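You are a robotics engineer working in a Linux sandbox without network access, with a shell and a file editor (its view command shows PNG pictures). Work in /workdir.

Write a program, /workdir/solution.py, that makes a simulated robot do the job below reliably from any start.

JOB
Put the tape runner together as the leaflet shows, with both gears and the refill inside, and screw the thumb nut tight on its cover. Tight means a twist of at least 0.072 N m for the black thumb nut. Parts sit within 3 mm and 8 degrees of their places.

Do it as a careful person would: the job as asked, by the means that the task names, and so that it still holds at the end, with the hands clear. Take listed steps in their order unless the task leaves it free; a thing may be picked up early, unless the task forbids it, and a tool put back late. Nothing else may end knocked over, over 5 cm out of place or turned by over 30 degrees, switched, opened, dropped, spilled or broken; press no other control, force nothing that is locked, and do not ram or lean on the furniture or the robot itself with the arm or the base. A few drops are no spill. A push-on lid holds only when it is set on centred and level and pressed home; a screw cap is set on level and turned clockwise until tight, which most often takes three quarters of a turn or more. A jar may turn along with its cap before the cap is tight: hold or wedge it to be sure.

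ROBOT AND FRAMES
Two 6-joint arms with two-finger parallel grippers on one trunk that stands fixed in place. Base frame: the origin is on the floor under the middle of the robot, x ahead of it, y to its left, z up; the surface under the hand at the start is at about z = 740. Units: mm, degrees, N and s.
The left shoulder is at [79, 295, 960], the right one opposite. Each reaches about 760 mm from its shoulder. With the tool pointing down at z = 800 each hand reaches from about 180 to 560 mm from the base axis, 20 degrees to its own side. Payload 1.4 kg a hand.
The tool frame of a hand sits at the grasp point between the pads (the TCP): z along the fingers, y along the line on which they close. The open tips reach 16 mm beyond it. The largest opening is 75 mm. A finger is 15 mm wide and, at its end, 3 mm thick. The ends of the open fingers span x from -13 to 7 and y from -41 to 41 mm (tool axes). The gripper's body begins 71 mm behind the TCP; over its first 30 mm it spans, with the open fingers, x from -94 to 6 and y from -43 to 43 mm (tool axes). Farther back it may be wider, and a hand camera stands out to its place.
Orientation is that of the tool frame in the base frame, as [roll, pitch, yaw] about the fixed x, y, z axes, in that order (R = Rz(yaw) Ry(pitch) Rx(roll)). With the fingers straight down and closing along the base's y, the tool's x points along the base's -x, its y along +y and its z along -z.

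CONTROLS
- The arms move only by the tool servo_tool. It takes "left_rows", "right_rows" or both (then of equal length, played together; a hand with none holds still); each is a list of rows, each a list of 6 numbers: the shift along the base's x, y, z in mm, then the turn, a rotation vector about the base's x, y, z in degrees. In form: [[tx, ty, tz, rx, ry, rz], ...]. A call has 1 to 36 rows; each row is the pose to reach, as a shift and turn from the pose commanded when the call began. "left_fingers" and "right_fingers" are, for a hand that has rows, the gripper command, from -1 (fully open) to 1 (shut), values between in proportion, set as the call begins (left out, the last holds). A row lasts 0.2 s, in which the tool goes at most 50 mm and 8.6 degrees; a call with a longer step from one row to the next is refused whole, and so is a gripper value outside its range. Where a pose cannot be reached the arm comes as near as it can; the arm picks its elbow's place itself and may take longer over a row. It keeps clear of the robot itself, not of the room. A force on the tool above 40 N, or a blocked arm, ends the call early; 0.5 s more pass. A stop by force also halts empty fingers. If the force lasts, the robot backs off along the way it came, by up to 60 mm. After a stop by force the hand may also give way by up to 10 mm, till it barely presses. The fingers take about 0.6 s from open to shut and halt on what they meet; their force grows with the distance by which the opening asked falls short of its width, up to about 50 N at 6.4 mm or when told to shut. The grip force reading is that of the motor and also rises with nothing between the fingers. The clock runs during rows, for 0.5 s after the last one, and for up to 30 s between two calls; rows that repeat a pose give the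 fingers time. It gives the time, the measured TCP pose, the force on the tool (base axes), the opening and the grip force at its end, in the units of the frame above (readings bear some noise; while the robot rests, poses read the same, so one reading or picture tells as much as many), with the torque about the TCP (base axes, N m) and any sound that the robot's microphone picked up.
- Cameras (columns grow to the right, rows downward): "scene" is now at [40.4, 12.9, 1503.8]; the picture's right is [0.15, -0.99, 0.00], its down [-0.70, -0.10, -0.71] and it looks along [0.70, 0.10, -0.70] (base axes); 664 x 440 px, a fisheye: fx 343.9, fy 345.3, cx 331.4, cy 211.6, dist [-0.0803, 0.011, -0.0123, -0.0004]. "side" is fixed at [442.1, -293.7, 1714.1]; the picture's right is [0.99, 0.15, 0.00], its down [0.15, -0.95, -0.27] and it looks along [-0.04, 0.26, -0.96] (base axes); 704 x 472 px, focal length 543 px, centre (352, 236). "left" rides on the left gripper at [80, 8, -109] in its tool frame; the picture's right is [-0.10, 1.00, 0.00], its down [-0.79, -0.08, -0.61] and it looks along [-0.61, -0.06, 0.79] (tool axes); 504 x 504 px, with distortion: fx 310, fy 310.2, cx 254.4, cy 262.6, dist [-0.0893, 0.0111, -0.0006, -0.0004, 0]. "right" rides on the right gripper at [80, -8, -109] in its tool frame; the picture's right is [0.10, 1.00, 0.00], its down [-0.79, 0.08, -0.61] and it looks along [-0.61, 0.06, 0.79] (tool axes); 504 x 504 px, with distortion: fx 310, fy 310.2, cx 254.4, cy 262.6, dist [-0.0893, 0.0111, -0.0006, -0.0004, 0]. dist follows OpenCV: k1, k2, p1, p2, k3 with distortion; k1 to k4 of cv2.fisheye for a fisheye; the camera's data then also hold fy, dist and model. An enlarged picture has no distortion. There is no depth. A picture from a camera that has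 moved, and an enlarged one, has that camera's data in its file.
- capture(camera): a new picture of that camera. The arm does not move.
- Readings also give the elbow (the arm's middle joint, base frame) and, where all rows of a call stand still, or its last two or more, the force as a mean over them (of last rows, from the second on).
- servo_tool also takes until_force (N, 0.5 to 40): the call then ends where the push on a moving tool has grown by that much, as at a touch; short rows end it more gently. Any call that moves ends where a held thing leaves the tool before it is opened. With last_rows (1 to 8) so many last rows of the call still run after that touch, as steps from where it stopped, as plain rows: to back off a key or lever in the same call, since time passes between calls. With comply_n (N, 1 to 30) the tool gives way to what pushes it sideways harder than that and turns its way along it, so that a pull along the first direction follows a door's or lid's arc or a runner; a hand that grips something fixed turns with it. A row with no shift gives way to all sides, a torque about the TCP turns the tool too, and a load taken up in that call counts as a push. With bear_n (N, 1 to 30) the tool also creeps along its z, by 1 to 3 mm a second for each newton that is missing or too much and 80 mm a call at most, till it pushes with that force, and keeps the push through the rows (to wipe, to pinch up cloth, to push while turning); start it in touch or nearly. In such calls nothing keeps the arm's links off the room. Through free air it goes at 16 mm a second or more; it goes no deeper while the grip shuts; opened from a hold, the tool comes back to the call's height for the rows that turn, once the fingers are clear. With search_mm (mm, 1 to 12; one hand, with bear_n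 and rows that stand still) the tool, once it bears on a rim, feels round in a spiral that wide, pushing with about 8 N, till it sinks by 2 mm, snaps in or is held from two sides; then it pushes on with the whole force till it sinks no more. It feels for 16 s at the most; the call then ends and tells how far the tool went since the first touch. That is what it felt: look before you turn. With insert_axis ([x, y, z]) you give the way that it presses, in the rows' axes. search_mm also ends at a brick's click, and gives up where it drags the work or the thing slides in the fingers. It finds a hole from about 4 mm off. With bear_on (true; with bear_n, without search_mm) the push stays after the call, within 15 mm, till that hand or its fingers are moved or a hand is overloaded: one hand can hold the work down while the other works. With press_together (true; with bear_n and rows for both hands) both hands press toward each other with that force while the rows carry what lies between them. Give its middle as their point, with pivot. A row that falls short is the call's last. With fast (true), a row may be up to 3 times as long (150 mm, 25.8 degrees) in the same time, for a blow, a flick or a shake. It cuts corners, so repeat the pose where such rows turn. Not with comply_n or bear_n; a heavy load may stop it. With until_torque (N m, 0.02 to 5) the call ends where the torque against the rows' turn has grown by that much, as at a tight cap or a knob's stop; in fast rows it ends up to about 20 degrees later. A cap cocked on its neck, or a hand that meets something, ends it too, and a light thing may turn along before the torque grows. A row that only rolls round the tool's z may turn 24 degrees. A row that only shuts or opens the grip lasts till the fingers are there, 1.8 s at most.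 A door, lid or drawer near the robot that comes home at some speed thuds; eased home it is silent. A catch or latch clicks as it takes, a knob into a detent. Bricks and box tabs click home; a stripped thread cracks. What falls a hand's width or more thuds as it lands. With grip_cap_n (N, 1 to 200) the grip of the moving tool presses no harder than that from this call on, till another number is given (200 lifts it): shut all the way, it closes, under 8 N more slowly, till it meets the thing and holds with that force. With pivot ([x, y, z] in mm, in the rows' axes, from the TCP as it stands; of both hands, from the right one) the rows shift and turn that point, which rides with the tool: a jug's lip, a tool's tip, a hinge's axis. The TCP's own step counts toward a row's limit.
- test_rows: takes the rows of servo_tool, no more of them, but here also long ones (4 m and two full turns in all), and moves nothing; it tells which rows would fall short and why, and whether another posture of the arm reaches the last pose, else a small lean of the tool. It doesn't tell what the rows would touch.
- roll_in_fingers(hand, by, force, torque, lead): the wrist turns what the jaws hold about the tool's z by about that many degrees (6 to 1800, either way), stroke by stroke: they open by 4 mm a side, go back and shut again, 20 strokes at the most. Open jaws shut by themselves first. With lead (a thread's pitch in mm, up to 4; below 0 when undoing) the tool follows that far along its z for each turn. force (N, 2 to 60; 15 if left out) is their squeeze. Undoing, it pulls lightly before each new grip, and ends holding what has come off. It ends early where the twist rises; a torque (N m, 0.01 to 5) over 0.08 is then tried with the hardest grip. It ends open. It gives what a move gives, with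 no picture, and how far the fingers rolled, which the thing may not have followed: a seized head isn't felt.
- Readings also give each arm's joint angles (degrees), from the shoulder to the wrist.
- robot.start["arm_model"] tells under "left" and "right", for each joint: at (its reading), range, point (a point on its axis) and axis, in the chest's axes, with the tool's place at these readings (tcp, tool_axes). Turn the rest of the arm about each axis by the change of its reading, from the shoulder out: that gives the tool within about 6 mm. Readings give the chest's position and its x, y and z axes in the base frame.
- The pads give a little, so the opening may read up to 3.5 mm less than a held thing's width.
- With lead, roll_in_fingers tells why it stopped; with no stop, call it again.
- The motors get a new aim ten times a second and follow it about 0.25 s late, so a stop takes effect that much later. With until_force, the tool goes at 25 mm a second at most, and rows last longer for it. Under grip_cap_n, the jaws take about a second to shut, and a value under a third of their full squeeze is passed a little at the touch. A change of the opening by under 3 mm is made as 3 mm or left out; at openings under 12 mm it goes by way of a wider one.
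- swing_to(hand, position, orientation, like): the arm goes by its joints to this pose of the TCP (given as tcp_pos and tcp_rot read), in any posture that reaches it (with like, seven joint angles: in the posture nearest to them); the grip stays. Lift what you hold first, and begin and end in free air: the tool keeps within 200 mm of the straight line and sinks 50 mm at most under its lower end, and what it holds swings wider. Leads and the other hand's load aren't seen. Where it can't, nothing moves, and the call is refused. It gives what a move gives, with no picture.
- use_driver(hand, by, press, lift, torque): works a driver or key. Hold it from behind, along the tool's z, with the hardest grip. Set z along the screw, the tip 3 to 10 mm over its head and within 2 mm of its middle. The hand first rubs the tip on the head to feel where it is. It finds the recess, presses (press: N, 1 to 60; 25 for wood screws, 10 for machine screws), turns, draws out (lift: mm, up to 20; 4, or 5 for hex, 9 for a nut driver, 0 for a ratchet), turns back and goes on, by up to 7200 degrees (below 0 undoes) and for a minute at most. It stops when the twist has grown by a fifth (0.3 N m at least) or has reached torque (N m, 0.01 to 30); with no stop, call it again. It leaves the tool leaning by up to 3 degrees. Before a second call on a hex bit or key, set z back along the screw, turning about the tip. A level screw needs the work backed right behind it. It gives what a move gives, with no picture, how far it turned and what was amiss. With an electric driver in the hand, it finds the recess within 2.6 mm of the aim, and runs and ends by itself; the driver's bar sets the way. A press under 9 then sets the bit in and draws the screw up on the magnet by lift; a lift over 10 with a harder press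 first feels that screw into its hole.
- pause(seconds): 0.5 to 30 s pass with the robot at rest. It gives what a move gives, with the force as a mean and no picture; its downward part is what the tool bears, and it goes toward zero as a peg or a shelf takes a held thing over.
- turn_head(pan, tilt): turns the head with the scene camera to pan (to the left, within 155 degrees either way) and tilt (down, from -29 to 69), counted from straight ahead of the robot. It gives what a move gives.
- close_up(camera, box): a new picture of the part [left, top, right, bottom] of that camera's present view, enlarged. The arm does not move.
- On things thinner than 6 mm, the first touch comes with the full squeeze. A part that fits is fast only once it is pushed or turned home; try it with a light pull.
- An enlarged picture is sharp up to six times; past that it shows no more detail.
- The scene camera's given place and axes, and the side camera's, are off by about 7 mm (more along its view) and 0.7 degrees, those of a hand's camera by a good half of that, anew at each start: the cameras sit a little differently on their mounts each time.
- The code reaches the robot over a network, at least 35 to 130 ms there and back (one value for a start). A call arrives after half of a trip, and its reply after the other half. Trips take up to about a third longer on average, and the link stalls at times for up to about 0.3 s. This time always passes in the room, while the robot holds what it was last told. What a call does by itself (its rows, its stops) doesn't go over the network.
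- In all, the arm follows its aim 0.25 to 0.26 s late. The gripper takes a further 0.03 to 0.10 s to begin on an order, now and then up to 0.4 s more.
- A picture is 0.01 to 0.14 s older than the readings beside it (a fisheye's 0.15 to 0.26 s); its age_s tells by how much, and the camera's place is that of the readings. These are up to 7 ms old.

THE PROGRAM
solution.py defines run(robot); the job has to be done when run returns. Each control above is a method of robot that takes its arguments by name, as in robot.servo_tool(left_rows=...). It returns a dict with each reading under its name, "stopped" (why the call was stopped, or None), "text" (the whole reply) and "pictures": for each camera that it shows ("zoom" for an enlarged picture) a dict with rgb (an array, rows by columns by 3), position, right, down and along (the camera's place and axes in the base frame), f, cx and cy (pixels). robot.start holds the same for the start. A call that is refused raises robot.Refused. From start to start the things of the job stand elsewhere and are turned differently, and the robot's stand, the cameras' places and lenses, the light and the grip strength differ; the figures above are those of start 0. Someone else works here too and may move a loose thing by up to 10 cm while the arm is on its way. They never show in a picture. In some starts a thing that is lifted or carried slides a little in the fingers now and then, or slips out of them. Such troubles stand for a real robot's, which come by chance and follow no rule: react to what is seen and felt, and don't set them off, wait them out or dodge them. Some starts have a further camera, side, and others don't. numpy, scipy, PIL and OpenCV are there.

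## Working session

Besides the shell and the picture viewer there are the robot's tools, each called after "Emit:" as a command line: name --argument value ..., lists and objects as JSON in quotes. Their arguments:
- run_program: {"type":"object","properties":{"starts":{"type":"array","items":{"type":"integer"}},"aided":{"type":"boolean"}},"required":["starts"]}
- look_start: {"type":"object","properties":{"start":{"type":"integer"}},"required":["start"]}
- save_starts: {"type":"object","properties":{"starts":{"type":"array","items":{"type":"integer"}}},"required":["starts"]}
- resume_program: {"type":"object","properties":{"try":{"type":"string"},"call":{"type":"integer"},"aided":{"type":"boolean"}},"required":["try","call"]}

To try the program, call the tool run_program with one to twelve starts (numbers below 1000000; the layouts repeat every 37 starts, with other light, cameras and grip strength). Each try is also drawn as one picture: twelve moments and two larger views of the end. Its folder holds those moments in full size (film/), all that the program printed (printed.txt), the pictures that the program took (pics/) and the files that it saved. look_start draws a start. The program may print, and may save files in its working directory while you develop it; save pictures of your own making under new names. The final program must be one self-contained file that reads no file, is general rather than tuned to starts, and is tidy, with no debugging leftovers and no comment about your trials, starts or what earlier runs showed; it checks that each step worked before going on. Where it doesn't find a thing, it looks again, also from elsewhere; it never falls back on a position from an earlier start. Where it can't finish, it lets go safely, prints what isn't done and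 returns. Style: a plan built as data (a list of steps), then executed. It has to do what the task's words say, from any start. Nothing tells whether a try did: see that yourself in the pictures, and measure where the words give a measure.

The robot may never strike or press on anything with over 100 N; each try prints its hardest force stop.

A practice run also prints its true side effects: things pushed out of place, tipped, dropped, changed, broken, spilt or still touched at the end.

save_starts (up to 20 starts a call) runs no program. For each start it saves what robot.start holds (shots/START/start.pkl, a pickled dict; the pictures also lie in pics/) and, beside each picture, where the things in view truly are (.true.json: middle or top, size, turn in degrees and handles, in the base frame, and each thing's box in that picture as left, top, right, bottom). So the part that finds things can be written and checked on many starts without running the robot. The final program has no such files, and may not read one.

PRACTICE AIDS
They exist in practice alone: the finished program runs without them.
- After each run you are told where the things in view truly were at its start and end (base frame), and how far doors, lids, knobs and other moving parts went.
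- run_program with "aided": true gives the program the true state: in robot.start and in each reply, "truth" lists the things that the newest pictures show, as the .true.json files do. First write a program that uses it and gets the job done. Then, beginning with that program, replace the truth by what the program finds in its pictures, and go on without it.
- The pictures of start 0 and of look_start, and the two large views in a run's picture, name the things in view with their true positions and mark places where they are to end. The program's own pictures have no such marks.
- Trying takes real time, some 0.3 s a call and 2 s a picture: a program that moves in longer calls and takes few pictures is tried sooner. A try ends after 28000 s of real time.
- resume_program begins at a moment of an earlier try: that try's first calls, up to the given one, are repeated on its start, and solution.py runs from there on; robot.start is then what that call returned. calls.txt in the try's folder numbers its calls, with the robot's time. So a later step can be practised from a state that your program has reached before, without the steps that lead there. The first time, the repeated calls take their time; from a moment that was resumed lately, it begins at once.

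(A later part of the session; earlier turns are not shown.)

```bash
cd /workdir; sed -n 1,420p main.py
```

```text
"""Put the tape runner together: red gear, blue gear, refill, cover, thumb nut.

The head camera finds the parts.  Each arm calibrates itself against the shell, so that
poses are kept in one level frame that is tied to the shell.  Hand cameras measure the
parts, lying or held, by fitting edge models.  Units are mm, degrees and N.
"""
import itertools
from dataclasses import dataclass, field, replace

import cv2
import numpy as np
from scipy.linalg import block_diag
from scipy.optimize import least_squares
from scipy.spatial.transform import Rotation


class Trouble(Exception):
    """An action did not work out, and the step has to be tried again."""


# ----------------------------------------------------------------------------- geometry

def cos_sin(angle):
    return np.cos(np.radians(angle)), np.sin(np.radians(angle))


def rot_x(angle):
    c, s = cos_sin(angle)
    return np.array([[1, 0, 0], [0, c, -s], [0, s, c]])


def rot_y(angle):
    c, s = cos_sin(angle)
    return np.array([[c, 0, s], [0, 1, 0], [-s, 0, c]])


def rot_z(angle):
    c, s = cos_sin(angle)
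    return np.array([[c, -s, 0], [s, c, 0], [0, 0, 1]])


def pose(rotation=np.eye(3), at=(0, 0, 0)):
    matrix = np.eye(4)
    matrix[:3, :3], matrix[:3, 3] = rotation, at
    return matrix


def invert(frame):
    return pose(frame[:3, :3].T, -frame[:3, :3].T @ frame[:3, 3])


def apply(frame, points):
    return np.asarray(points, float) @ frame[:3, :3].T + frame[:3, 3]


def moved(frame, shift=(0, 0, 0), turn=(0, 0, 0)):
    """The frame shifted, and turned about its own origin, in the outer axes."""
    return pose(Rotation.from_rotvec(turn, degrees=True).as_matrix() @ frame[:3, :3], frame[:3, 3] + shift)


def raised(frame, height):
    return pose(frame[:3, :3], frame[:3, 3] + [0, 0, height])


def levelled(frame, height=None):
    """The frame without its tilt, at its own height or the given one."""
    return pose(rot_z(bearing(frame[:, 0])), (*frame[:2, 3], frame[2, 3] if height is None else height))


def difference(goal, frame):
    """Shift and rotation vector that take the frame to the goal."""
    turn = Rotation.from_matrix(goal[:3, :3] @ frame[:3, :3].T).as_rotvec(degrees=True)
    return np.r_[goal[:3, 3] - frame[:3, 3], turn]


def tilt_of(frame):
    return np.degrees(np.arccos(np.clip(frame[2, 2], -1, 1)))


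def bearing(vector):
    return np.degrees(np.arctan2(vector[1], vector[0]))


# -------------------------------------------------------------------------------- parts

# An edge is known by the colour mix that is higher on its inner side; "any" has no sign.
MIXES = {"red": (1, -1, 0), "blue": (-1, 0, 1), "teal": (-1, .6, .4), "yellow": (0, 1, -1),
         "grey": (1, -.6, -.4), "white": (0, 0, 1), "black": (-.2, -.8, 0), "light": (.33, .34, .33),
         "dim": (-.33, -.34, -.33), "any": (.33, .34, .33)}
MIX_INDEX = {None: -1, **{name: index for index, name in enumerate(MIXES)}}
MIX_WEIGHTS = np.array(list(MIXES.values()), np.float32)
IS_HUE = np.abs(MIX_WEIGHTS.sum(1)) < .1


def arc(x, radius, count, start=0, end=360):
    """Points and outward normals of an arc about (x, 0)."""
    normals = np.column_stack(cos_sin(start + (end - start) * (np.arange(count) + .5) / count))
    return np.c_[normals * radius + [x, 0], normals]


def teardrop(back, length, nose, count, reach=None):
    """Outline round two circles; with reach, it is open and its sides end at that share."""
    angle = np.degrees(np.arccos((back - nose) / length))
    pieces = [arc(0, back, 3 * count, angle, 360 - angle)]
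    if reach is None:
        pieces.append(arc(length, nose, 2 * count, -angle, angle))
    share = (reach or 1) * (np.arange(2 * count)[:, None] + .5) / (2 * count)
    for normal in (np.array(cos_sin(angle)), np.array(cos_sin(-angle))):
        points = (1 - share) * back * normal + share * (nose * normal + [length, 0])
        pieces.append(np.c_[points, np.tile(normal, (2 * count, 1))])
    return np.vstack(pieces)


def bar(start, end, half_width, count):
    return np.array([[x, side * half_width, 0, side] for side in (1, -1) for x in np.linspace(start, end, count)])


def rim(outline, z, near, far, teeth=0):
    """Edge samples: point, normal, tangent, mix on the near and the far side, half a tooth pitch."""
    return np.array([[x, y, z, nx, ny, 0, -ny, nx, 0, MIX_INDEX[near], MIX_INDEX[far], teeth]
                     for x, y, nx, ny in outline])


@dataclass(eq=False)
class Part:
    """The origin lies in the underside, on the main bore; x points to the nose."""
    name: str
    colour: str
    rims: list                # edges that are fixed to the part
    solids: list              # (x, radius, length, end radius, bottom, top)
    flanks: list = field(default_factory=list)  # (x, radius, bottom, top, mix) of upright cylinders
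    round: bool = True
    gloss: float = 0          # sides that face the eye less than this mirror the board
    grip_width: float = 0
    grip_floor: float = 0     # the finger tips stay above this height on the part
    grip_force: float = 20
    grip_skews: tuple = (0,)  # turns of the fingers from square across an oblong part
    bore: float = 0           # radius of the bore by which an oblong part can be pinched
    seat: tuple = (0, 0, 0)   # its place on the shell
    guide: float = 0          # height over the seat at which it first meets a stud or hub
    spans: tuple = (0,)       # room that the hand wants there for turning it

    @property
    def radius(self):
        return self.solids[0][1]

    @property
    def height(self):
        return max(solid[5] for solid in self.solids)

    def shell_points(self):
        """For each solid, points round its bottom and top."""
        for x, radius, length, end, bottom, top in self.solids:
            ring = np.vstack([arc(x, radius, 20), arc(x + length, end, 12)])[:, :2]
            yield np.vstack([np.c_[ring, np.full(len(ring), z)] for z in (bottom, top)])

    def points(self):
        return np.vstack(list(self.shell_points()))

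    def middle(self):
        points = self.points()
        return (points.min(0) + points.max(0)) / 2

    def span(self):
        return np.ptp(self.points()[:, 0])

    def distance(self, points):
        """Signed distance of points, given in the part's frame, from its solids."""
        gaps = []
        for x, radius, length, end, bottom, top in self.solids:
            along, across = points[..., 0] - x, np.abs(points[..., 1])
            taper = (radius - end) / length if length else 0
            foot = np.clip(along - across * taper / np.sqrt(1 - taper ** 2), 0, length)
            sideways = np.hypot(along - foot, across) - (radius - taper * foot)
            gaps.append(np.maximum(sideways, np.maximum(bottom - points[..., 2], points[..., 2] - top)))
        return np.min(gaps, 0)

    def edges(self, eye):
        """The edge samples that are in sight from the eye, and the mix of each."""
        rows = list(self.rims)
        for x, radius, bottom, top, mix in self.flanks:
            sight = eye[:2] - [x, 0]
            spread = np.degrees(np.arccos(min(1, radius / np.hypot(*sight))))
            for c, s in (cos_sin(bearing(sight) + spread), cos_sin(bearing(sight) - spread)):
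                rows.append([[x + radius * c, radius * s, z, c, s, 0, 0, 0, 1, MIX_INDEX[mix], MIX_INDEX[mix], 0]
                             for z in np.linspace(bottom, top, 6)])
        rows = np.vstack(rows)
        rays = eye - rows[:, :3]
        rays /= np.linalg.norm(rays, axis=1, keepdims=True)
        facing = (rays * rows[:, 3:6]).sum(1)
        mixes = np.where(facing > self.gloss, rows[:, 9], rows[:, 10]).astype(int)
        probes = rays[:, None] * np.geomspace(1, 40, 28)[:, None]
        seen = (mixes >= 0) & (self.distance(rows[:, None, :3] + probes).min(1) > -.15)
        backed = (self.distance(rows[:, None, :3] - probes).min(1) < -.1) & ((facing < 0) | (facing > self.gloss))
        mixes[backed & (mixes == MIX_INDEX[self.colour])] = MIX_INDEX["any"]
        return rows[seen], mixes[seen]


def gear(name, colour, radius, hub, bore, **details):
    rims = [rim(arc(0, radius - .05, 80), -.2, colour, None, 1), rim(arc(0, radius, 80), 2.85, None, colour, 1),
            rim(arc(0, bore, 40), 14, "dim", "dim"), rim(arc(0, hub, 30), 12.8, "any", "any"),
            rim(arc(0, hub - 1.2, 24), 14, "any", "any"), rim(arc(0, hub, 24), 2.9, "any", None)]
    solids = [(0, radius, 0, radius, 0, 2.9), (0, hub, 0, hub, 2, 12.8), (0, hub - 1.2, 0, hub - 1.2, 2, 14)]
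    return Part(name, colour, rims, solids, [(0, hub, 4, 12, "any")], grip_width=2 * hub, grip_floor=7, **details)


SHELL = Part(
    "shell", "black",
    [rim(teardrop(26.9, 69.9, 12.9, 14), -.3, "black", None), rim(teardrop(26.9, 69.9, 12.9, 14), 2.15, None, "black"),
     rim(teardrop(24.37, 69.9, 10.5, 12, .85), 6.87, "any", "black"),
     rim(teardrop(23.02, 69.9, 9.14, 12, .85), 6.87, "any", "any"),
     rim(arc(31, 2.2, 20), 14.85, "light", "light"), rim(arc(0, 3, 24), 19.2, "light", None)],
    [(0, 26.9, 69.9, 12.9, 0, 2.15), (0, 24.37, 62, 12, 2, 6.87), (0, 3, 0, 3, 2, 19.2), (0, 2.5, 0, 2.5, 19, 27),
     (31, 2.2, 0, 2.2, 2, 14.85)],
    [(0, 2.55, 21.7, 24.6, "light"), (0, 3, 8.7, 17.2, "any"), (31, 2.2, 7.7, 12.7, "any")], round=False)
RED_GEAR = gear("red gear", "red", 19.66, 7.03, 3.52, seat=(0, 0, 2.2), guide=25)
BLUE_GEAR = gear("blue gear", "blue", 12.64, 6.03, 2.73, seat=(31, 0, 2.2), guide=13)
REFILL = Part(
    "refill", "yellow",
    [rim(arc(0, 18.46, 70), 10, "any", "yellow"), rim(arc(0, 18.46, 40, 85, 300), 1.5, "yellow", None),
     rim(arc(0, 9.8, 44), 10, "white", "white"), rim(arc(0, 7.58, 36), 10, "dim", "dim"),
     rim(arc(31.1, 10.9, 44), 10, "any", "yellow"), rim(arc(31.1, 8.79, 40), 10, "white", "white"),
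     rim(arc(31.1, 6.58, 32), 10, "dim", "dim"), rim(arc(86.33, 3.63, 24), 9.84, "black", "black"),
     rim(bar(46, 79, 2.12, 14), 10, "any", "white")],
    [(0, 18.46, 0, 18.46, 0, 10), (31.1, 10.9, 0, 10.9, 0, 10), (44, 3.6, 42.3, 3.6, 0, 9.8)],
    round=False, grip_width=36.9, grip_floor=4.3, grip_skews=(0, 10, -10, 25, 40), bore=7.58,
    seat=(0, 0, 5.2), guide=11)
COVER = Part(
    "cover", "teal",
    [rim(teardrop(26.85, 69.9, 12.73, 18), 17.6, "any", "teal"), rim(arc(69.9, 12.73, 30, -78, 78), 15.6, "teal", None),
     rim(teardrop(26.9, 69.9, 12.93, 18, .78), 0, "teal", None), rim(arc(0, 3.58, 30), 17.6, "any", "any")],
    [(0, 26.85, 69.9, 12.73, 15.6, 17.6), (0, 26.85, 44, 17.9, 0, 17.6)],
    round=False, gloss=.35, grip_width=53.7, grip_floor=7, grip_skews=(0, 8, -8, 25, -25), bore=3.58,
    seat=(0, 0, 2.2), guide=9.5)
NUT = Part(
    "thumb nut", "black",
    [rim(arc(0, 11, 70), 9.1, None, "black", .7), rim(arc(0, 11, 70), .7, "black", None, .7),
     rim(arc(0, 2.85, 24), 8.9, "dim", "dim"), rim(arc(0, 3.37, 24), 9.55, "any", "any"),
     rim(arc(0, 6.8, 30), 9.95, "any", "any"), rim(arc(0, 6.15, 30), 9.55, "any", "any")],
    [(0, 11, 0, 11, .7, 8.9), (0, 7, 0, 7, 0, 8.9)], [(0, 11, 1, 8.5, "black")],
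    grip_width=22, grip_floor=2.5, grip_force=24, seat=(0, 0, 23.5), guide=3.5, spans=(180, 150, 120, 90, 60))
NUT_ON_COVER = replace(NUT, rims=[NUT.rims[0], rim(arc(0, 11, 70), .7, "grey", None, .7), NUT.rims[2]],
                       flanks=[(0, 11, 1, 8.5, "grey")])
COVER_TOP = COVER.seat[2] + COVER.height
NOSE = Part("cover's nose", "teal", [], [], round=False, grip_width=36, grip_floor=-7, grip_skews=(0, 10, -10),
            seat=(54, 0, COVER_TOP))
ON_THREAD, ON_STUD = 5.8, 9  # up to these heights over the cover, the nut is on the thread, or still on the stud

BOARD_TOP, BOARD_THICKNESS = 749, 9
BOARD_MIDDLE, BOARD_HALF = np.array([24, -35]), np.array([250, 130])  # from the shell in its cradle
LEAFLET_FOOT = 150                                                     # along the shell's y


# ------------------------------------------------------------------------------- vision

def camera_pose(data):
    return pose(np.column_stack([data["right"], data["down"], data["along"]]), data["position"])


def raw_pixels(lens, camera, points):
    """Where points show in a camera's plain, distorted picture."""
    seen = apply(invert(camera), points)
    plane = seen[:, :2] / np.maximum(seen[:, 2:], 1)
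    radius = np.linalg.norm(plane, axis=1, keepdims=True) + 1e-9
    k = lens.get("dist", (0, 0, 0, 0))
    if lens.get("model") == "fisheye":
        angle = np.arctan(radius)
        plane *= angle / radius * (1 + sum(k[i] * angle ** (2 * i + 2) for i in range(4)))
    else:
        plane *= 1 + k[0] * radius ** 2 + k[1] * radius ** 4
    return plane * [lens["f"], lens.get("fy", lens["f"])] + [lens["cx"], lens["cy"]]


def box_round(lens, camera, points):
    """A square box inside the plain picture that holds the points."""
    pixels, size = raw_pixels(lens, camera, points), np.array(lens["rgb"].shape[1::-1])
    side = int(np.clip(np.ptp(pixels, axis=0).max(), size[0] / 6, size.min()))
    corner = np.clip((pixels.min(0) + pixels.max(0) - side) / 2, 0, size - side).astype(int)
    return [int(value) for value in (*corner, *(corner + side))]


def logarithm(colours):
    """Colours on a scale where differences between channels do not depend on the light."""
    return 100 * np.log(colours + 12)


class Picture:
    """An enlarged picture, with its camera's pose and a mask of what is hidden."""

    def __init__(self, data, camera):
        self.camera, self.f, self.centre = camera, data["f"], np.array([data["cx"], data["cy"]])
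        self.plain = cv2.GaussianBlur(data["rgb"].astype(np.float32), (0, 0), .8)
        self.size = np.array(self.plain.shape[1::-1])
        self.hidden = np.zeros(self.plain.shape[:2], np.uint8)

    def project(self, points):
        seen = apply(invert(self.camera), points)
        return seen[..., :2] / np.maximum(seen[..., 2:], 1) * self.f + self.centre

    def sample(self, grid):
        return cv2.remap(self.plain, grid.astype(np.float32), None, cv2.INTER_LINEAR, borderMode=cv2.BORDER_REPLICATE)

    def map(self, cells):
        """The logarithms of the colours at these points, and which of them are in view."""
        pixels = self.project(cells)
        at = np.clip(pixels, 0, self.size - 1).astype(int)
        return logarithm(self.sample(pixels)), (np.abs(pixels - at).max(-1) < 1) & (self.hidden[at[..., 1], at[..., 0]] == 0)

    def hide(self, hulls, margin=1.2):
        """Leave out of all fits what lies behind these convex point sets."""
        for points in hulls:
            outline = cv2.convexHull(np.clip(self.project(points), -2e4, 2e4).astype(np.int32))
            depth = apply(invert(self.camera), points)[:, 2].max()
            cv2.fillConvexPoly(self.hidden, outline, 1)
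            cv2.polylines(self.hidden, [outline], True, 1, max(1, int(2 * margin * self.f / depth)))
        return self


class Outline:
    """The visible edge samples of a part at some pose, as they lie in a picture."""

    def __init__(self, part, picture, place, faint=True):
        rows, mixes = part.edges(apply(invert(place), picture.camera[:3, 3]))
        pixels = picture.project(apply(place, rows[:, :3]))
        keep = ((pixels > 4) & (pixels < picture.size - 5)).all(1) & (faint | (mixes != MIX_INDEX["any"]))
        keep[keep] = picture.hidden[pixels[keep, 1].astype(int), pixels[keep, 0].astype(int)] == 0
        rows, self.mixes, self.pixels = rows[keep], mixes[keep], pixels[keep]
        self.picture, self.points, self.share = picture, rows[:, :3], keep.mean()
        outward, along = (100 * (picture.project(apply(place, self.points + .01 * rows[:, k:k + 3])) - self.pixels)
                          for k in (3, 6))
        scale = np.linalg.norm(along, axis=1, keepdims=True)
        self.tangents = along / scale
        self.normals = self.tangents[:, ::-1] * [1, -1]
        self.normals *= np.sign((outward * self.normals).sum(1, keepdims=True))
        self.teeth = rows[:, 11:] * scale

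    def match(self, reach, by_hue=False):
        """For each sample, how far along its normal the picture's edge lies, and how clear it is."""
        step = max(1, reach / 14)
        count = int(np.ceil(reach / step)) + 2
        offsets = np.arange(-count, count + 1) * step
        spread = self.tangents * np.where(self.teeth > 0, self.teeth, 2)
        grid = (self.pixels[:, None, None] + self.normals[:, None, None] * offsets[:, None, None]
                + spread[:, None, None] * np.linspace(-1, 1, 9)[:, None]).reshape(len(spread), -1, 2)
        colours = self.picture.sample(grid)
        if by_hue:
            colours = np.where(IS_HUE[self.mixes, None, None], logarithm(colours), colours)
        values = np.einsum("ijk,ik->ij", colours, MIX_WEIGHTS[self.mixes]).reshape(len(spread), -1, 9)
        values = np.where(self.teeth > 0, values.max(2), values.mean(2))
        drop = values[:, :-2] - values[:, 2:]
        drop = np.where(self.mixes[:, None] == MIX_INDEX["any"], np.abs(drop), drop)
        before, here, after, offsets = drop[:, :-2], drop[:, 1:-1], drop[:, 2:], offsets[2:-2]
        peaks = np.where((here >= before) & (here >= after), here, 0)
        best = np.arange(len(spread)), np.argmax(peaks * np.exp(-.5 * (offsets / (.8 * reach)) ** 2), 1)
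        bend = np.minimum(before[best] - 2 * here[best] + after[best], -1e-6)
        fine = np.clip(.5 * (before[best] - after[best]) / bend, -.6, .6)
        return offsets[best[1]] + fine * step, np.clip((peaks[best] - 3) / 12, 0, 1)


def align(part, picture, place, reach, turns=(0,)):
    """Shift the part across the view, and turn it, to where its colours agree best."""
    soft = cv2.GaussianBlur(picture.plain, (0, 0), 2)
    mixed = np.where(IS_HUE, logarithm(soft) @ MIX_WEIGHTS.T, soft @ MIX_WEIGHTS.T)
    depth = apply(invert(picture.camera), place[:3, 3])[2]
    steps = np.arange(-int(reach * picture.f / depth / 4), int(reach * picture.f / depth / 4) + 1) * 4
    shifts = np.stack(np.meshgrid(steps, steps), -1).reshape(-1, 1, 2)
    best_score, best = -np.inf, place
    for turn in turns:
        turned = place @ pose(rot_z(turn))
        outline = Outline(part, picture, turned, faint=False)
        if len(outline.pixels) < 20:
            continue
        some = slice(None, None, max(1, len(outline.pixels) // 80))
        sides = []
        for side in (-4, 4):
            at = np.clip((outline.pixels + side * outline.normals)[some].astype(int) + shifts, 0, picture.size - 1)
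            sides.append(mixed[at[..., 1], at[..., 0], outline.mixes[some]])
        scores = np.clip(sides[0] - sides[1], -25, 40).mean(1)
        if scores.max() > best_score:
            shift = picture.camera[:3, :2] @ shifts[scores.argmax(), 0] * depth / picture.f
            best_score, best = scores.max(), moved(turned, shift)
    return best


def trust(shift, turn, axes=np.eye(3)):
    """Weights of a prior pose that is unsure by this much along and about the given axes."""
    return block_diag(*(axes / np.square(spread) @ axes.T for spread in (shift, turn)))


def refine(part, picture, place, prior, stiffness, reaches=(20, 14, 10, 6, 6, 4, 3, 3)):
    """Fit the part's pose to the picture's edges; returns it with the share of edges that were met."""
    for reach in reaches:
        outline = Outline(part, picture, place, faint=reach < 5)
        if len(outline.pixels) < 20:
            return prior, 0
        offsets, clarity = outline.match(reach, by_hue=reach >= 5)
        found = outline.pixels + outline.normals * offsets[:, None]
        worth = np.where(outline.mixes == MIX_INDEX["any"], .25, 1)
        for narrowing in (1, .7, .5, .4, .35):
            points = apply(place, outline.points)
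            seen = apply(invert(picture.camera), points)
            slope = np.c_[outline.normals, -(outline.normals * seen[:, :2]).sum(1) / seen[:, 2]]
            slope = (slope * picture.f / seen[:, 2:]) @ picture.camera[:3, :3].T
            jacobian = np.c_[slope, np.radians(np.cross(points - place[:3, 3], slope))]
            misses = ((found - picture.project(points)) * outline.normals).sum(1)
            weights = worth * clarity / (1 + (misses / (reach * narrowing + .3)) ** 2) ** 2 / (reach + 1) ** 2
            step = np.linalg.solve(jacobian.T @ (jacobian * weights[:, None]) + stiffness,
                                   jacobian.T @ (weights * misses) + stiffness @ difference(prior, place))
            place = moved(place, step[:3], step[3:])
    return place, float(np.average(clarity * (np.abs(misses) < 1.5), weights=worth))


def best_of(fits):
    return max(fits, key=lambda fit: fit[1], default=(None, 0))


def better(likely, unlikely):
    return unlikely if unlikely[1] > likely[1] + .18 else likely
```

```bash
cd /workdir; sed -n 420,830p main.py
```

```text
def fit_near(part, picture, prior, stiffness):
    """The best fit of a part that is expected within a few millimetres of the prior."""
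    fits = [refine(part, picture, prior, prior, stiffness, (14, 10, 6, 6, 4, 3, 3))]
    for shift in [(0, 0)] + list(arc(0, 1.6, 6)[:, :2]):
        if best_of(fits)[1] < .88:
            fits.append(refine(part, picture, moved(prior, (*shift, 0)), prior, stiffness, (6, 5, 4, 3, 3)))
    return best_of(fits)


def search(part, picture, guesses, reach, stiffness, turns=(0,)):
    """The best fit that grows from any of the guessed poses."""
    fits = []
    for guess in guesses:
        start = align(part, picture, guess, reach, turns)
        fits.append(refine(part, picture, start, pose(start[:3, :3], guess[:3, 3]), stiffness))
    return best_of(fits)


def standing_out(logs, colour):
    """A map that is high where the picture has a part's colour."""
    r, g, b = np.moveaxis(logs, -1, 0)
    return {"red": r - np.maximum(g, b), "blue": b - np.maximum(r, g), "teal": np.minimum(g, b) - r,
            "yellow": 2 * np.minimum(r, g) - r - b, "black": -np.maximum(np.maximum(r, g), b)}[colour]


def blobs(top_view, part, allowed, count):
    """Cells of a top view, 1 mm each, where a patch of the part's colour and size lies."""
    reach = int(part.radius * 1.3 + 10)
    radii = np.hypot(*np.mgrid[-reach:reach + 1, -reach:reach + 1])
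    inner, outer = radii < .85 * part.radius, (radii > 1.3 * part.radius + 2) & (radii <= reach)
    kernel = (inner / inner.sum() - outer / outer.sum()).astype(np.float32)
    colour = standing_out(top_view, part.colour)
    score = np.where(allowed, cv2.filter2D(np.maximum(colour, np.median(colour)), -1, kernel), 0)
    cells, least = [], max(8, .4 * score.max())
    while len(cells) < count and score.max() > least:
        row, column = np.unravel_index(score.argmax(), score.shape)
        cells.append((row, column))
        cv2.circle(score, (int(column), int(row)), int(2.2 * part.radius), 0, -1)
    return cells


def finger_tip(picture, expected):
    """The pixel at the top of the dark finger whose flank passes the expected points."""
    grey = picture.plain.mean(2)
    on_finger = np.clip(picture.project(expected), 0, picture.size - 1).astype(int)
    shade = grey[on_finger[:, 1], on_finger[:, 0]]
    dark, backdrop = shade.min(), np.median(grey[:len(grey) // 6])
    if backdrop < 1.5 * dark:
        return None
    _, labels = cv2.connectedComponents((grey < dark + .45 * (backdrop - dark)).astype(np.uint8))
    column, row = on_finger[shade.argmin()]
    rows, columns = np.nonzero(labels == labels[row, column])
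    top = rows <= rows.min() + .2 * picture.f / 140
    return np.array([columns[top].mean(), rows.min() - .5]) if rows.min() > 2 else None


# --------------------------------------------------------------------------------- arms

DOWN = np.diag([-1., 1., -1.])
TOOL_OFFSET = np.array([44, 0, 166.3])
UPPER_ARM, FOREARM, WRIST = 264, np.array([245, 0, 60]), np.array([0, 0, -74])
LOWEST, HIGHEST = np.array([-100, -60, 24, -85, 20, -116]), np.array([100, 100, 142, 85, 160, 116])
PARKED = np.array([-43, 7, 115, 58, 90, 0])
PLAY = np.array([.125, .03, 0, .03, .06, 0])  # by how much each link trails its motor
OPEN = 75
REST = 4  # still rows after which the arm has stopped creeping
GRIPPER_BODY = np.array(list(itertools.product((-94, -44, 6), (-43, 0, 43), (-71, -130))))
CAMERA_BODY = np.array(list(itertools.product((60, 100), (-30, 0, 30), (-92, -128))))


def forward(side, q):
    """Tool pose at the six joint angles; side is 1 for the left arm and -1 for the right."""
    swing, pitch = rot_z(-side * q[0]), rot_y(q[1] + q[2] + q[3] - 180)
    wrist = [20, 0, 0] + rot_y(q[1]) @ [0, 0, UPPER_ARM] + rot_y(q[1] + q[2] - 90) @ FOREARM + pitch @ WRIST
    rotation = swing @ pitch @ rot_x(side * (q[4] - 90)) @ rot_z(side * q[5]) @ DOWN
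    return pose(rotation, [60, 300 * side, 960] + swing @ wrist + rotation @ TOOL_OFFSET)


def inverse(side, goal):
    """Joint angles for a tool pose, or None beyond the arm's length."""
    wrist = goal[:3, 3] - goal[:3, :3] @ TOOL_OFFSET - [60, 300 * side, 960]
    swing = bearing(wrist)
    local = rot_z(-swing) @ goal[:3, :3] @ DOWN
    roll, pitch = np.degrees(np.arcsin(np.clip(-local[1, 2], -1, 1))), bearing(local[[2, 0], 2])
    out, _, up = [np.hypot(*wrist[:2]) - 20, 0, wrist[2]] - rot_y(pitch) @ WRIST
    forearm = np.linalg.norm(FOREARM)
    cosine = (out ** 2 + up ** 2 - UPPER_ARM ** 2 - forearm ** 2) / (2 * UPPER_ARM * forearm)
    if abs(cosine) > 1:
        return None
    bend = np.arccos(cosine)
    shoulder = bearing([up, out]) - bearing([UPPER_ARM + forearm * cosine, forearm * np.sin(bend)])
    elbow = np.degrees(bend) + bearing(FOREARM[::2])
    return np.array([-side * swing, shoulder, elbow, pitch + 180 - shoulder - elbow, 90 + side * roll,
                     side * bearing(local[1, [1, 0]])])


def finger_hulls(width):
    """Convex pieces of both fingers, in the tool's frame."""
    sections = ((16, -4.5, 7, 3), (-2, -19.5, 7, 5.5), (-40, -50, 7, 24))  # z, x from, x to, thickness
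    return [np.array([[x, side * (width / 2 + y), z] for z, back, front, thickness in pair
                      for x in (back, front) for y in (0, thickness)])
            for side in (1, -1) for pair in (sections[:2], sections[1:])]


def hand_points(width):
    """Corners of the fingers, the gripper's body and the camera, in the tool's frame."""
    return np.vstack(finger_hulls(width) + [GRIPPER_BODY, CAMERA_BODY])


class Link:
    """The robot's controls, with the newest readings."""

    def __init__(self, robot):
        self.robot, self.readings = robot, robot.start

    def call(self, control, **arguments):
        try:
            reply = getattr(self.robot, control)(**arguments)
        except self.robot.Refused as refusal:
            raise Trouble(f"{control} was refused: {refusal}") from refusal
        if "left_tcp_pos" in reply:
            self.readings = reply
        return reply

    def close_up(self, camera, box):
        return self.call("close_up", camera=camera, box=box)["pictures"]["zoom"]


class Arm:
    """One arm.  Its poses are true ones: the readings, corrected by the calibration."""

    def __init__(self, link, name):
        self.link, self.name, self.side = link, name, 1 if name == "left" else -1
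        self.lens = link.readings["pictures"][name]
        self.drawn_mount = invert(self.read_pose()) @ camera_pose(self.lens)
        self.adopt(np.zeros(18))
        self.slack = np.zeros(6)
        self.parked = False
        self.load = None  # (part, its pose in the tool's frame) while something is held
        self.gripped = 0  # the opening at which the fingers last shut

    def adopt(self, errors):
        """Take on joint zero errors and the errors of the camera's mount and of the base."""
        self.zero = errors[:6]
        self.mount = moved(self.drawn_mount, errors[6:9], errors[9:12])
        shoulder = pose(at=(60, 300 * self.side, 960))
        self.base = moved(shoulder, errors[12:15], errors[15:18]) @ invert(shoulder)

    def reading(self, name):
        return np.array(self.link.readings[f"{self.name}_{name}"])

    def read_pose(self):
        return pose(Rotation.from_euler("xyz", self.reading("tcp_rot"), degrees=True).as_matrix(),
                    self.reading("tcp_pos"))

    def joints(self):
        q = inverse(self.side, self.read_pose())
        return (self.reading("joint angles")[[0, 1, 3, 4, 5, 6]] if q is None else q) + self.slack

    def tool(self, q=None):
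        return self.base @ forward(self.side, (self.joints() if q is None else q) + self.zero)

    def solve(self, goal):
        q = inverse(self.side, invert(self.base) @ goal)
        if q is None or (q - self.zero < LOWEST).any() or (q - self.zero > HIGHEST).any():
            return None
        return q - self.zero

    def reach(self, goal):
        q = self.solve(goal)
        if q is None:
            raise Trouble(f"a pose is beyond the {self.name} arm's reach")
        return q

    def strain(self, goal):
        """How near a pose takes the joints to their ends, or the hand to the chest; infinite if too near."""
        q = self.solve(goal)
        if q is None:
            return np.inf
        ahead = min(apply(invert(self.base) @ goal, self.mount[:3, 3])[0] - 159,
                    apply(forward(self.side, q), GRIPPER_BODY)[:, 0].min() - 172)
        margin = np.r_[np.minimum(q - LOWEST, HIGHEST - q) / [1, 1, 1.3, 1, 1, .8], ahead]
        cost = np.maximum(0, 2 - margin / 10) ** 2 + np.maximum(0, 4 - margin / 2.5) ** 2
        return np.inf if margin.min() < 1.5 else cost.sum()

    def azimuth(self, point):
        return bearing(np.array(point[:2]) - [60, 300 * self.side])

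    def rows(self, path, start=None):
        start = forward(self.side, self.joints() if start is None else start)
        return [difference(forward(self.side, q), start).tolist() for q in path]

    def has_lost(self):
        return self.reading("width") < self.gripped / 2

    def servo(self, path, start=None, fingers=None, **options):
        """Shift the command as from the start to these joint angles, keeping track of the joints' play."""
        if fingers is not None:
            options[f"{self.name}_fingers"] = float(1 - 2 * min(fingers, OPEN) / OPEN)
        links = self.joints()
        reply = self.link.call("servo_tool", **{f"{self.name}_rows": self.rows(path, start)}, **options)
        motors = self.joints() - self.slack
        for q in path:
            links = np.where(np.abs(q - motors) > 1.2, q, links)
        self.slack = np.clip(links - motors, -PLAY, PLAY)
        if self.load and self.has_lost():
            raise Trouble(f"the {self.load[0].name} slipped out of the fingers")
        return reply

    def follow(self, waypoints, step=30):
        """Go through joint waypoints in rows of limited length."""
        path, q = [], self.joints()
        for waypoint in waypoints:
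            gap = difference(forward(self.side, waypoint), forward(self.side, q))
            count = int(max(np.linalg.norm(gap[:3]) / step, np.linalg.norm(gap[3:]) / 7,
                            np.abs(waypoint - q).max() / 9)) + 1
            path += list(np.linspace(q, waypoint, count + 1)[1:])
            q = waypoint
        for first in range(0, len(path), 18):
            reply = self.servo(path[first:first + 18] + path[-1:] * REST * (first + 18 >= len(path)))
            if reply["stopped"]:
                raise Trouble(f"the {self.name} arm was stopped: {reply['stopped']}")
        if np.linalg.norm(difference(self.tool(q), self.tool())[:3]) > 25:
            raise Trouble(f"the {self.name} arm fell short")

    def route(self, goal, start, level=False):
        """Waypoints that take the TCP straight to the goal; if level, nothing dips on the way."""
        end, first = self.reach(goal), self.tool(start)
        points = hand_points(self.reading("width"))
        if self.load:
            points = np.vstack([points, apply(self.load[1], self.load[0].points())])
        floor = min(apply(frame, points)[:, 2].min() for frame in (first, goal))
        waypoints = []
        for share in np.linspace(0, 1, 2 + int(max(np.abs(end - start).max() / 6.5,
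                                                   np.linalg.norm(goal[:3, 3] - first[:3, 3]) / 28)))[1:]:
            blend = start + share * (end - start)
            frame = pose(self.tool(blend)[:3, :3], first[:3, 3] + share * (goal[:3, 3] - first[:3, 3]))
            q = self.solve(raised(frame, level * max(0, floor - apply(frame, points)[:, 2].min())))
            waypoints.append(blend if q is None else q)
        return waypoints

    def gate(self, q):
        """The drawn-in posture from which the arm comes out of, or goes back to, its parking place."""
        return np.r_[np.clip(q[0], PARKED[0], 15), PARKED[1:]]

    def way_to(self, goal):
        if not self.parked or self.solve(goal) is None:
            return self.route(goal, self.joints(), level=True)
        gate = self.gate(self.solve(goal))
        return [gate] + self.route(goal, gate, level=True)

    def can_take(self, *goals):
        """Whether the robot agrees that the arm gets to these poses, clear of its own body."""
        path = self.way_to(goals[0])
        for goal in goals[1:]:
            path += self.route(goal, path[-1])
        path = path[::-(1 + len(path) // 34)][::-1]
        return "fall short" not in self.link.call("test_rows", **{f"{self.name}_rows": self.rows(path)})["text"]

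    def travel(self, goal):
        path, self.parked = self.way_to(goal), False
        self.follow(path)

    def slide(self, goal, step=10):
        self.follow(self.route(goal, self.joints()), step)

    def rise(self, height):
        """Go straight up till the fingers and their load are at least this high over the board."""
        points = apply(self.load[1], self.load[0].points()) if self.load else hand_points(OPEN)
        for _ in range(3):
            missing = BOARD_TOP + height - apply(self.tool(), points)[:, 2].min()
            if missing > 1:
                lifts = [moved(self.tool(), rot_z(self.azimuth(self.tool()[:3, 3])) @ [-back, 0, missing + 5])
                         for back in (0, 3, 8, 20, 40)]
                self.slide(next((lift for lift in lifts if self.solve(lift) is not None), lifts[0]), 15)

    def park(self):
        if not self.parked:
            self.rise(45)
            gate = self.gate(self.joints())
            self.follow(self.route(self.tool(gate), self.joints(), level=True) + [PARKED], 40)
            self.parked = True

    def nudge(self, step, rows=1):
        """One small move of the command: a shift and a rotation vector."""
        q = inverse(self.side, invert(self.base) @ moved(self.tool(), step[:3], step[3:]))
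        if q is None:
            raise Trouble(f"the {self.name} arm is at the end of its reach")
        return self.servo(list(np.linspace(self.joints(), q - self.zero, rows + 1)[1:]))

    def settle(self, goal, sideways=.8, upright=1.2, tries=6, sink=np.inf):
        """Work off what the joints' friction leaves between the tool and the goal, unless it sinks too far."""
        for _ in range(tries):
            gap = difference(goal, self.tool())
            if gap[2] > sink or np.hypot(*gap[:2]) < sideways and abs(gap[2]) < upright and np.linalg.norm(gap[3:]) < .9:
                break
            self.nudge(np.clip(.85 * gap, -5, 5))
        return difference(goal, self.tool())

    def open(self, width=OPEN):
        self.load = None
        self.servo([self.joints()], fingers=width)

    def shut(self, force):
        """Shut the fingers, a second time if the part shifts between them and stops them; returns their opening."""
        for _ in range(2):
            if not self.servo([self.joints()] * 2, fingers=0, grip_cap_n=force)["stopped"]:
                self.gripped = self.reading("width")
                return self.gripped
        raise Trouble("the fingers caught on something as they shut")

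    def picture(self, points, margin=0):
        """An enlarged picture of these points and a margin round them, with the fingers masked."""
        camera = self.tool() @ self.mount
        points = np.vstack([points + camera[:3, :2] @ [margin * k, margin * k] for k in (1, -1)])
        data = self.link.close_up(self.name, box_round(self.lens, camera, points))
        fingers = [apply(self.tool(), hull) for hull in finger_hulls(self.reading("width"))]
        return Picture(data, self.tool() @ self.mount).hide(fingers)

    def viewpoints(self, target, spin=0, roll=0, lean=5, clearance=45):
        """Tool poses, the best first, from which the camera has the target in front of the fingers."""
        options = []
        for more, height in itertools.product((0, 10, 20, 30, -15), (0, 30, 70)):
            rotation = rot_z(self.azimuth(target)) @ rot_y(-lean - more) @ rot_x(roll) @ rot_z(spin) @ DOWN
            z = BOARD_TOP + clearance + height - (hand_points(OPEN) @ rotation[2]).min()
            offset = rotation @ self.mount[:3, 3]
            for row in (-.3, 0):
                ray = rotation @ self.mount[:3, :3] @ [0, row, 1]
                if ray[2] < -.42:
                    frame = pose(rotation, target + ray * (z + offset[2] - target[2]) / ray[2] - offset)
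                    options.append((self.strain(frame) + abs(more) / 12 + height / 30 + 2 * row, len(options), frame))
        return [frame for cost, _, frame in sorted(options) if np.isfinite(cost)]

    def go_to_see(self, target, **manner):
        for frame in self.viewpoints(target, **manner)[:4]:
            if self.can_take(frame):
                self.travel(frame)
                return True
        return False


# -------------------------------------------------------------------------- calibration

CALIBRATION_VIEWS = (dict(lean=10, clearance=70), dict(spin=-85, clearance=55), dict(spin=-45, lean=20, roll=18),
                     dict(lean=32), dict(spin=45, lean=20, roll=-18), dict(spin=85), dict(lean=12))
SPARE_VIEWS = (dict(spin=-25, lean=25), dict(spin=25, lean=25), dict(spin=-60, lean=10, clearance=70),
               dict(spin=60, lean=10, clearance=70))
ERROR_SPREAD = np.array([.5, 1, 1, 4, 3, 3] + [5] * 3 + [.4] * 3 + [20] * 3 + [.6, .6, 3])


def tip_point(side, width):
    return np.array([7, side * (width / 2 + 2), 16])


def solve_errors(arm, shell, sightings, tips):
    """Give the arm the errors that best explain its sightings of the shell and of its finger tips."""
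    middle = pose(at=(20, 0, 10))

    def misses(errors):
        arm.adopt(errors)
        parts = [errors / ERROR_SPREAD]
        for q, seen in sightings:
            parts.append(difference(arm.tool(q) @ arm.mount @ seen @ middle, shell @ middle) / np.repeat([.6, .25], 3))
        for point, ray in tips:
            seen = apply(invert(arm.mount), point)
            parts.append((seen[:2] - ray * seen[2]) / .15)
        return np.concatenate(parts)

    result = least_squares(misses, np.zeros(18), loss="soft_l1", x_scale=ERROR_SPREAD)
    return np.sqrt(np.mean(misses(result.x)[18:] ** 2))


def sight_tips(arm):
    """Rays to the tips of the open fingers, in the camera's frame."""
    tips = []
    for side in (1, -1):
        point = tip_point(side, arm.reading("width"))
        picture = arm.picture(apply(arm.tool(), [point]), 22)
        flank = [point + [-4, across, -down] for across in np.arange(-6, 7, 1.5) for down in (8, 12)]
        pixel = finger_tip(picture, apply(arm.tool(), flank))
        if pixel is not None and np.linalg.norm(pixel - picture.project(apply(arm.tool(), point))) < picture.f / 25:
            tips.append((point, (pixel - picture.centre) / picture.f))
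    return tips


def calibrate(arm, shell):
    """Look at the shell from several sides and work out the arm's and the camera's errors."""
    sightings, tips, misfit = [], [], np.inf
    for index, manner in enumerate(CALIBRATION_VIEWS + SPARE_VIEWS):
        if index >= len(CALIBRATION_VIEWS) and len(sightings) >= 6 and len(tips) == 2 and misfit < 1.5:
            break
        if not arm.go_to_see(apply(shell, SHELL.middle()), **manner):
            continue
        reach = 50 if not sightings else 25 if len(sightings) < 3 else 12
        picture = arm.picture(apply(shell, SHELL.points()), reach)
        guesses = [moved(shell, picture.camera[:3, 2] * depth) for depth in (0, -reach / 3, reach / 3)]
        place, quality = search(SHELL, picture, guesses, reach, trust(40, 10), (-6, -3, 0, 3, 6))
        if quality < .5:
            continue
        sightings.append((arm.joints(), invert(picture.camera) @ place))
        if len(tips) < 2 and len(sightings) >= 4:
            tips = sight_tips(arm)
        misfit = solve_errors(arm, shell, sightings, tips)
    if len(sightings) < 4 or misfit > 3:
        raise Trouble(f"the {arm.name} arm could not be calibrated")


# ---------------------------------------------------------------------------- the bench

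CARRY = 36        # height over the board at which parts are carried, clear of the stud
```

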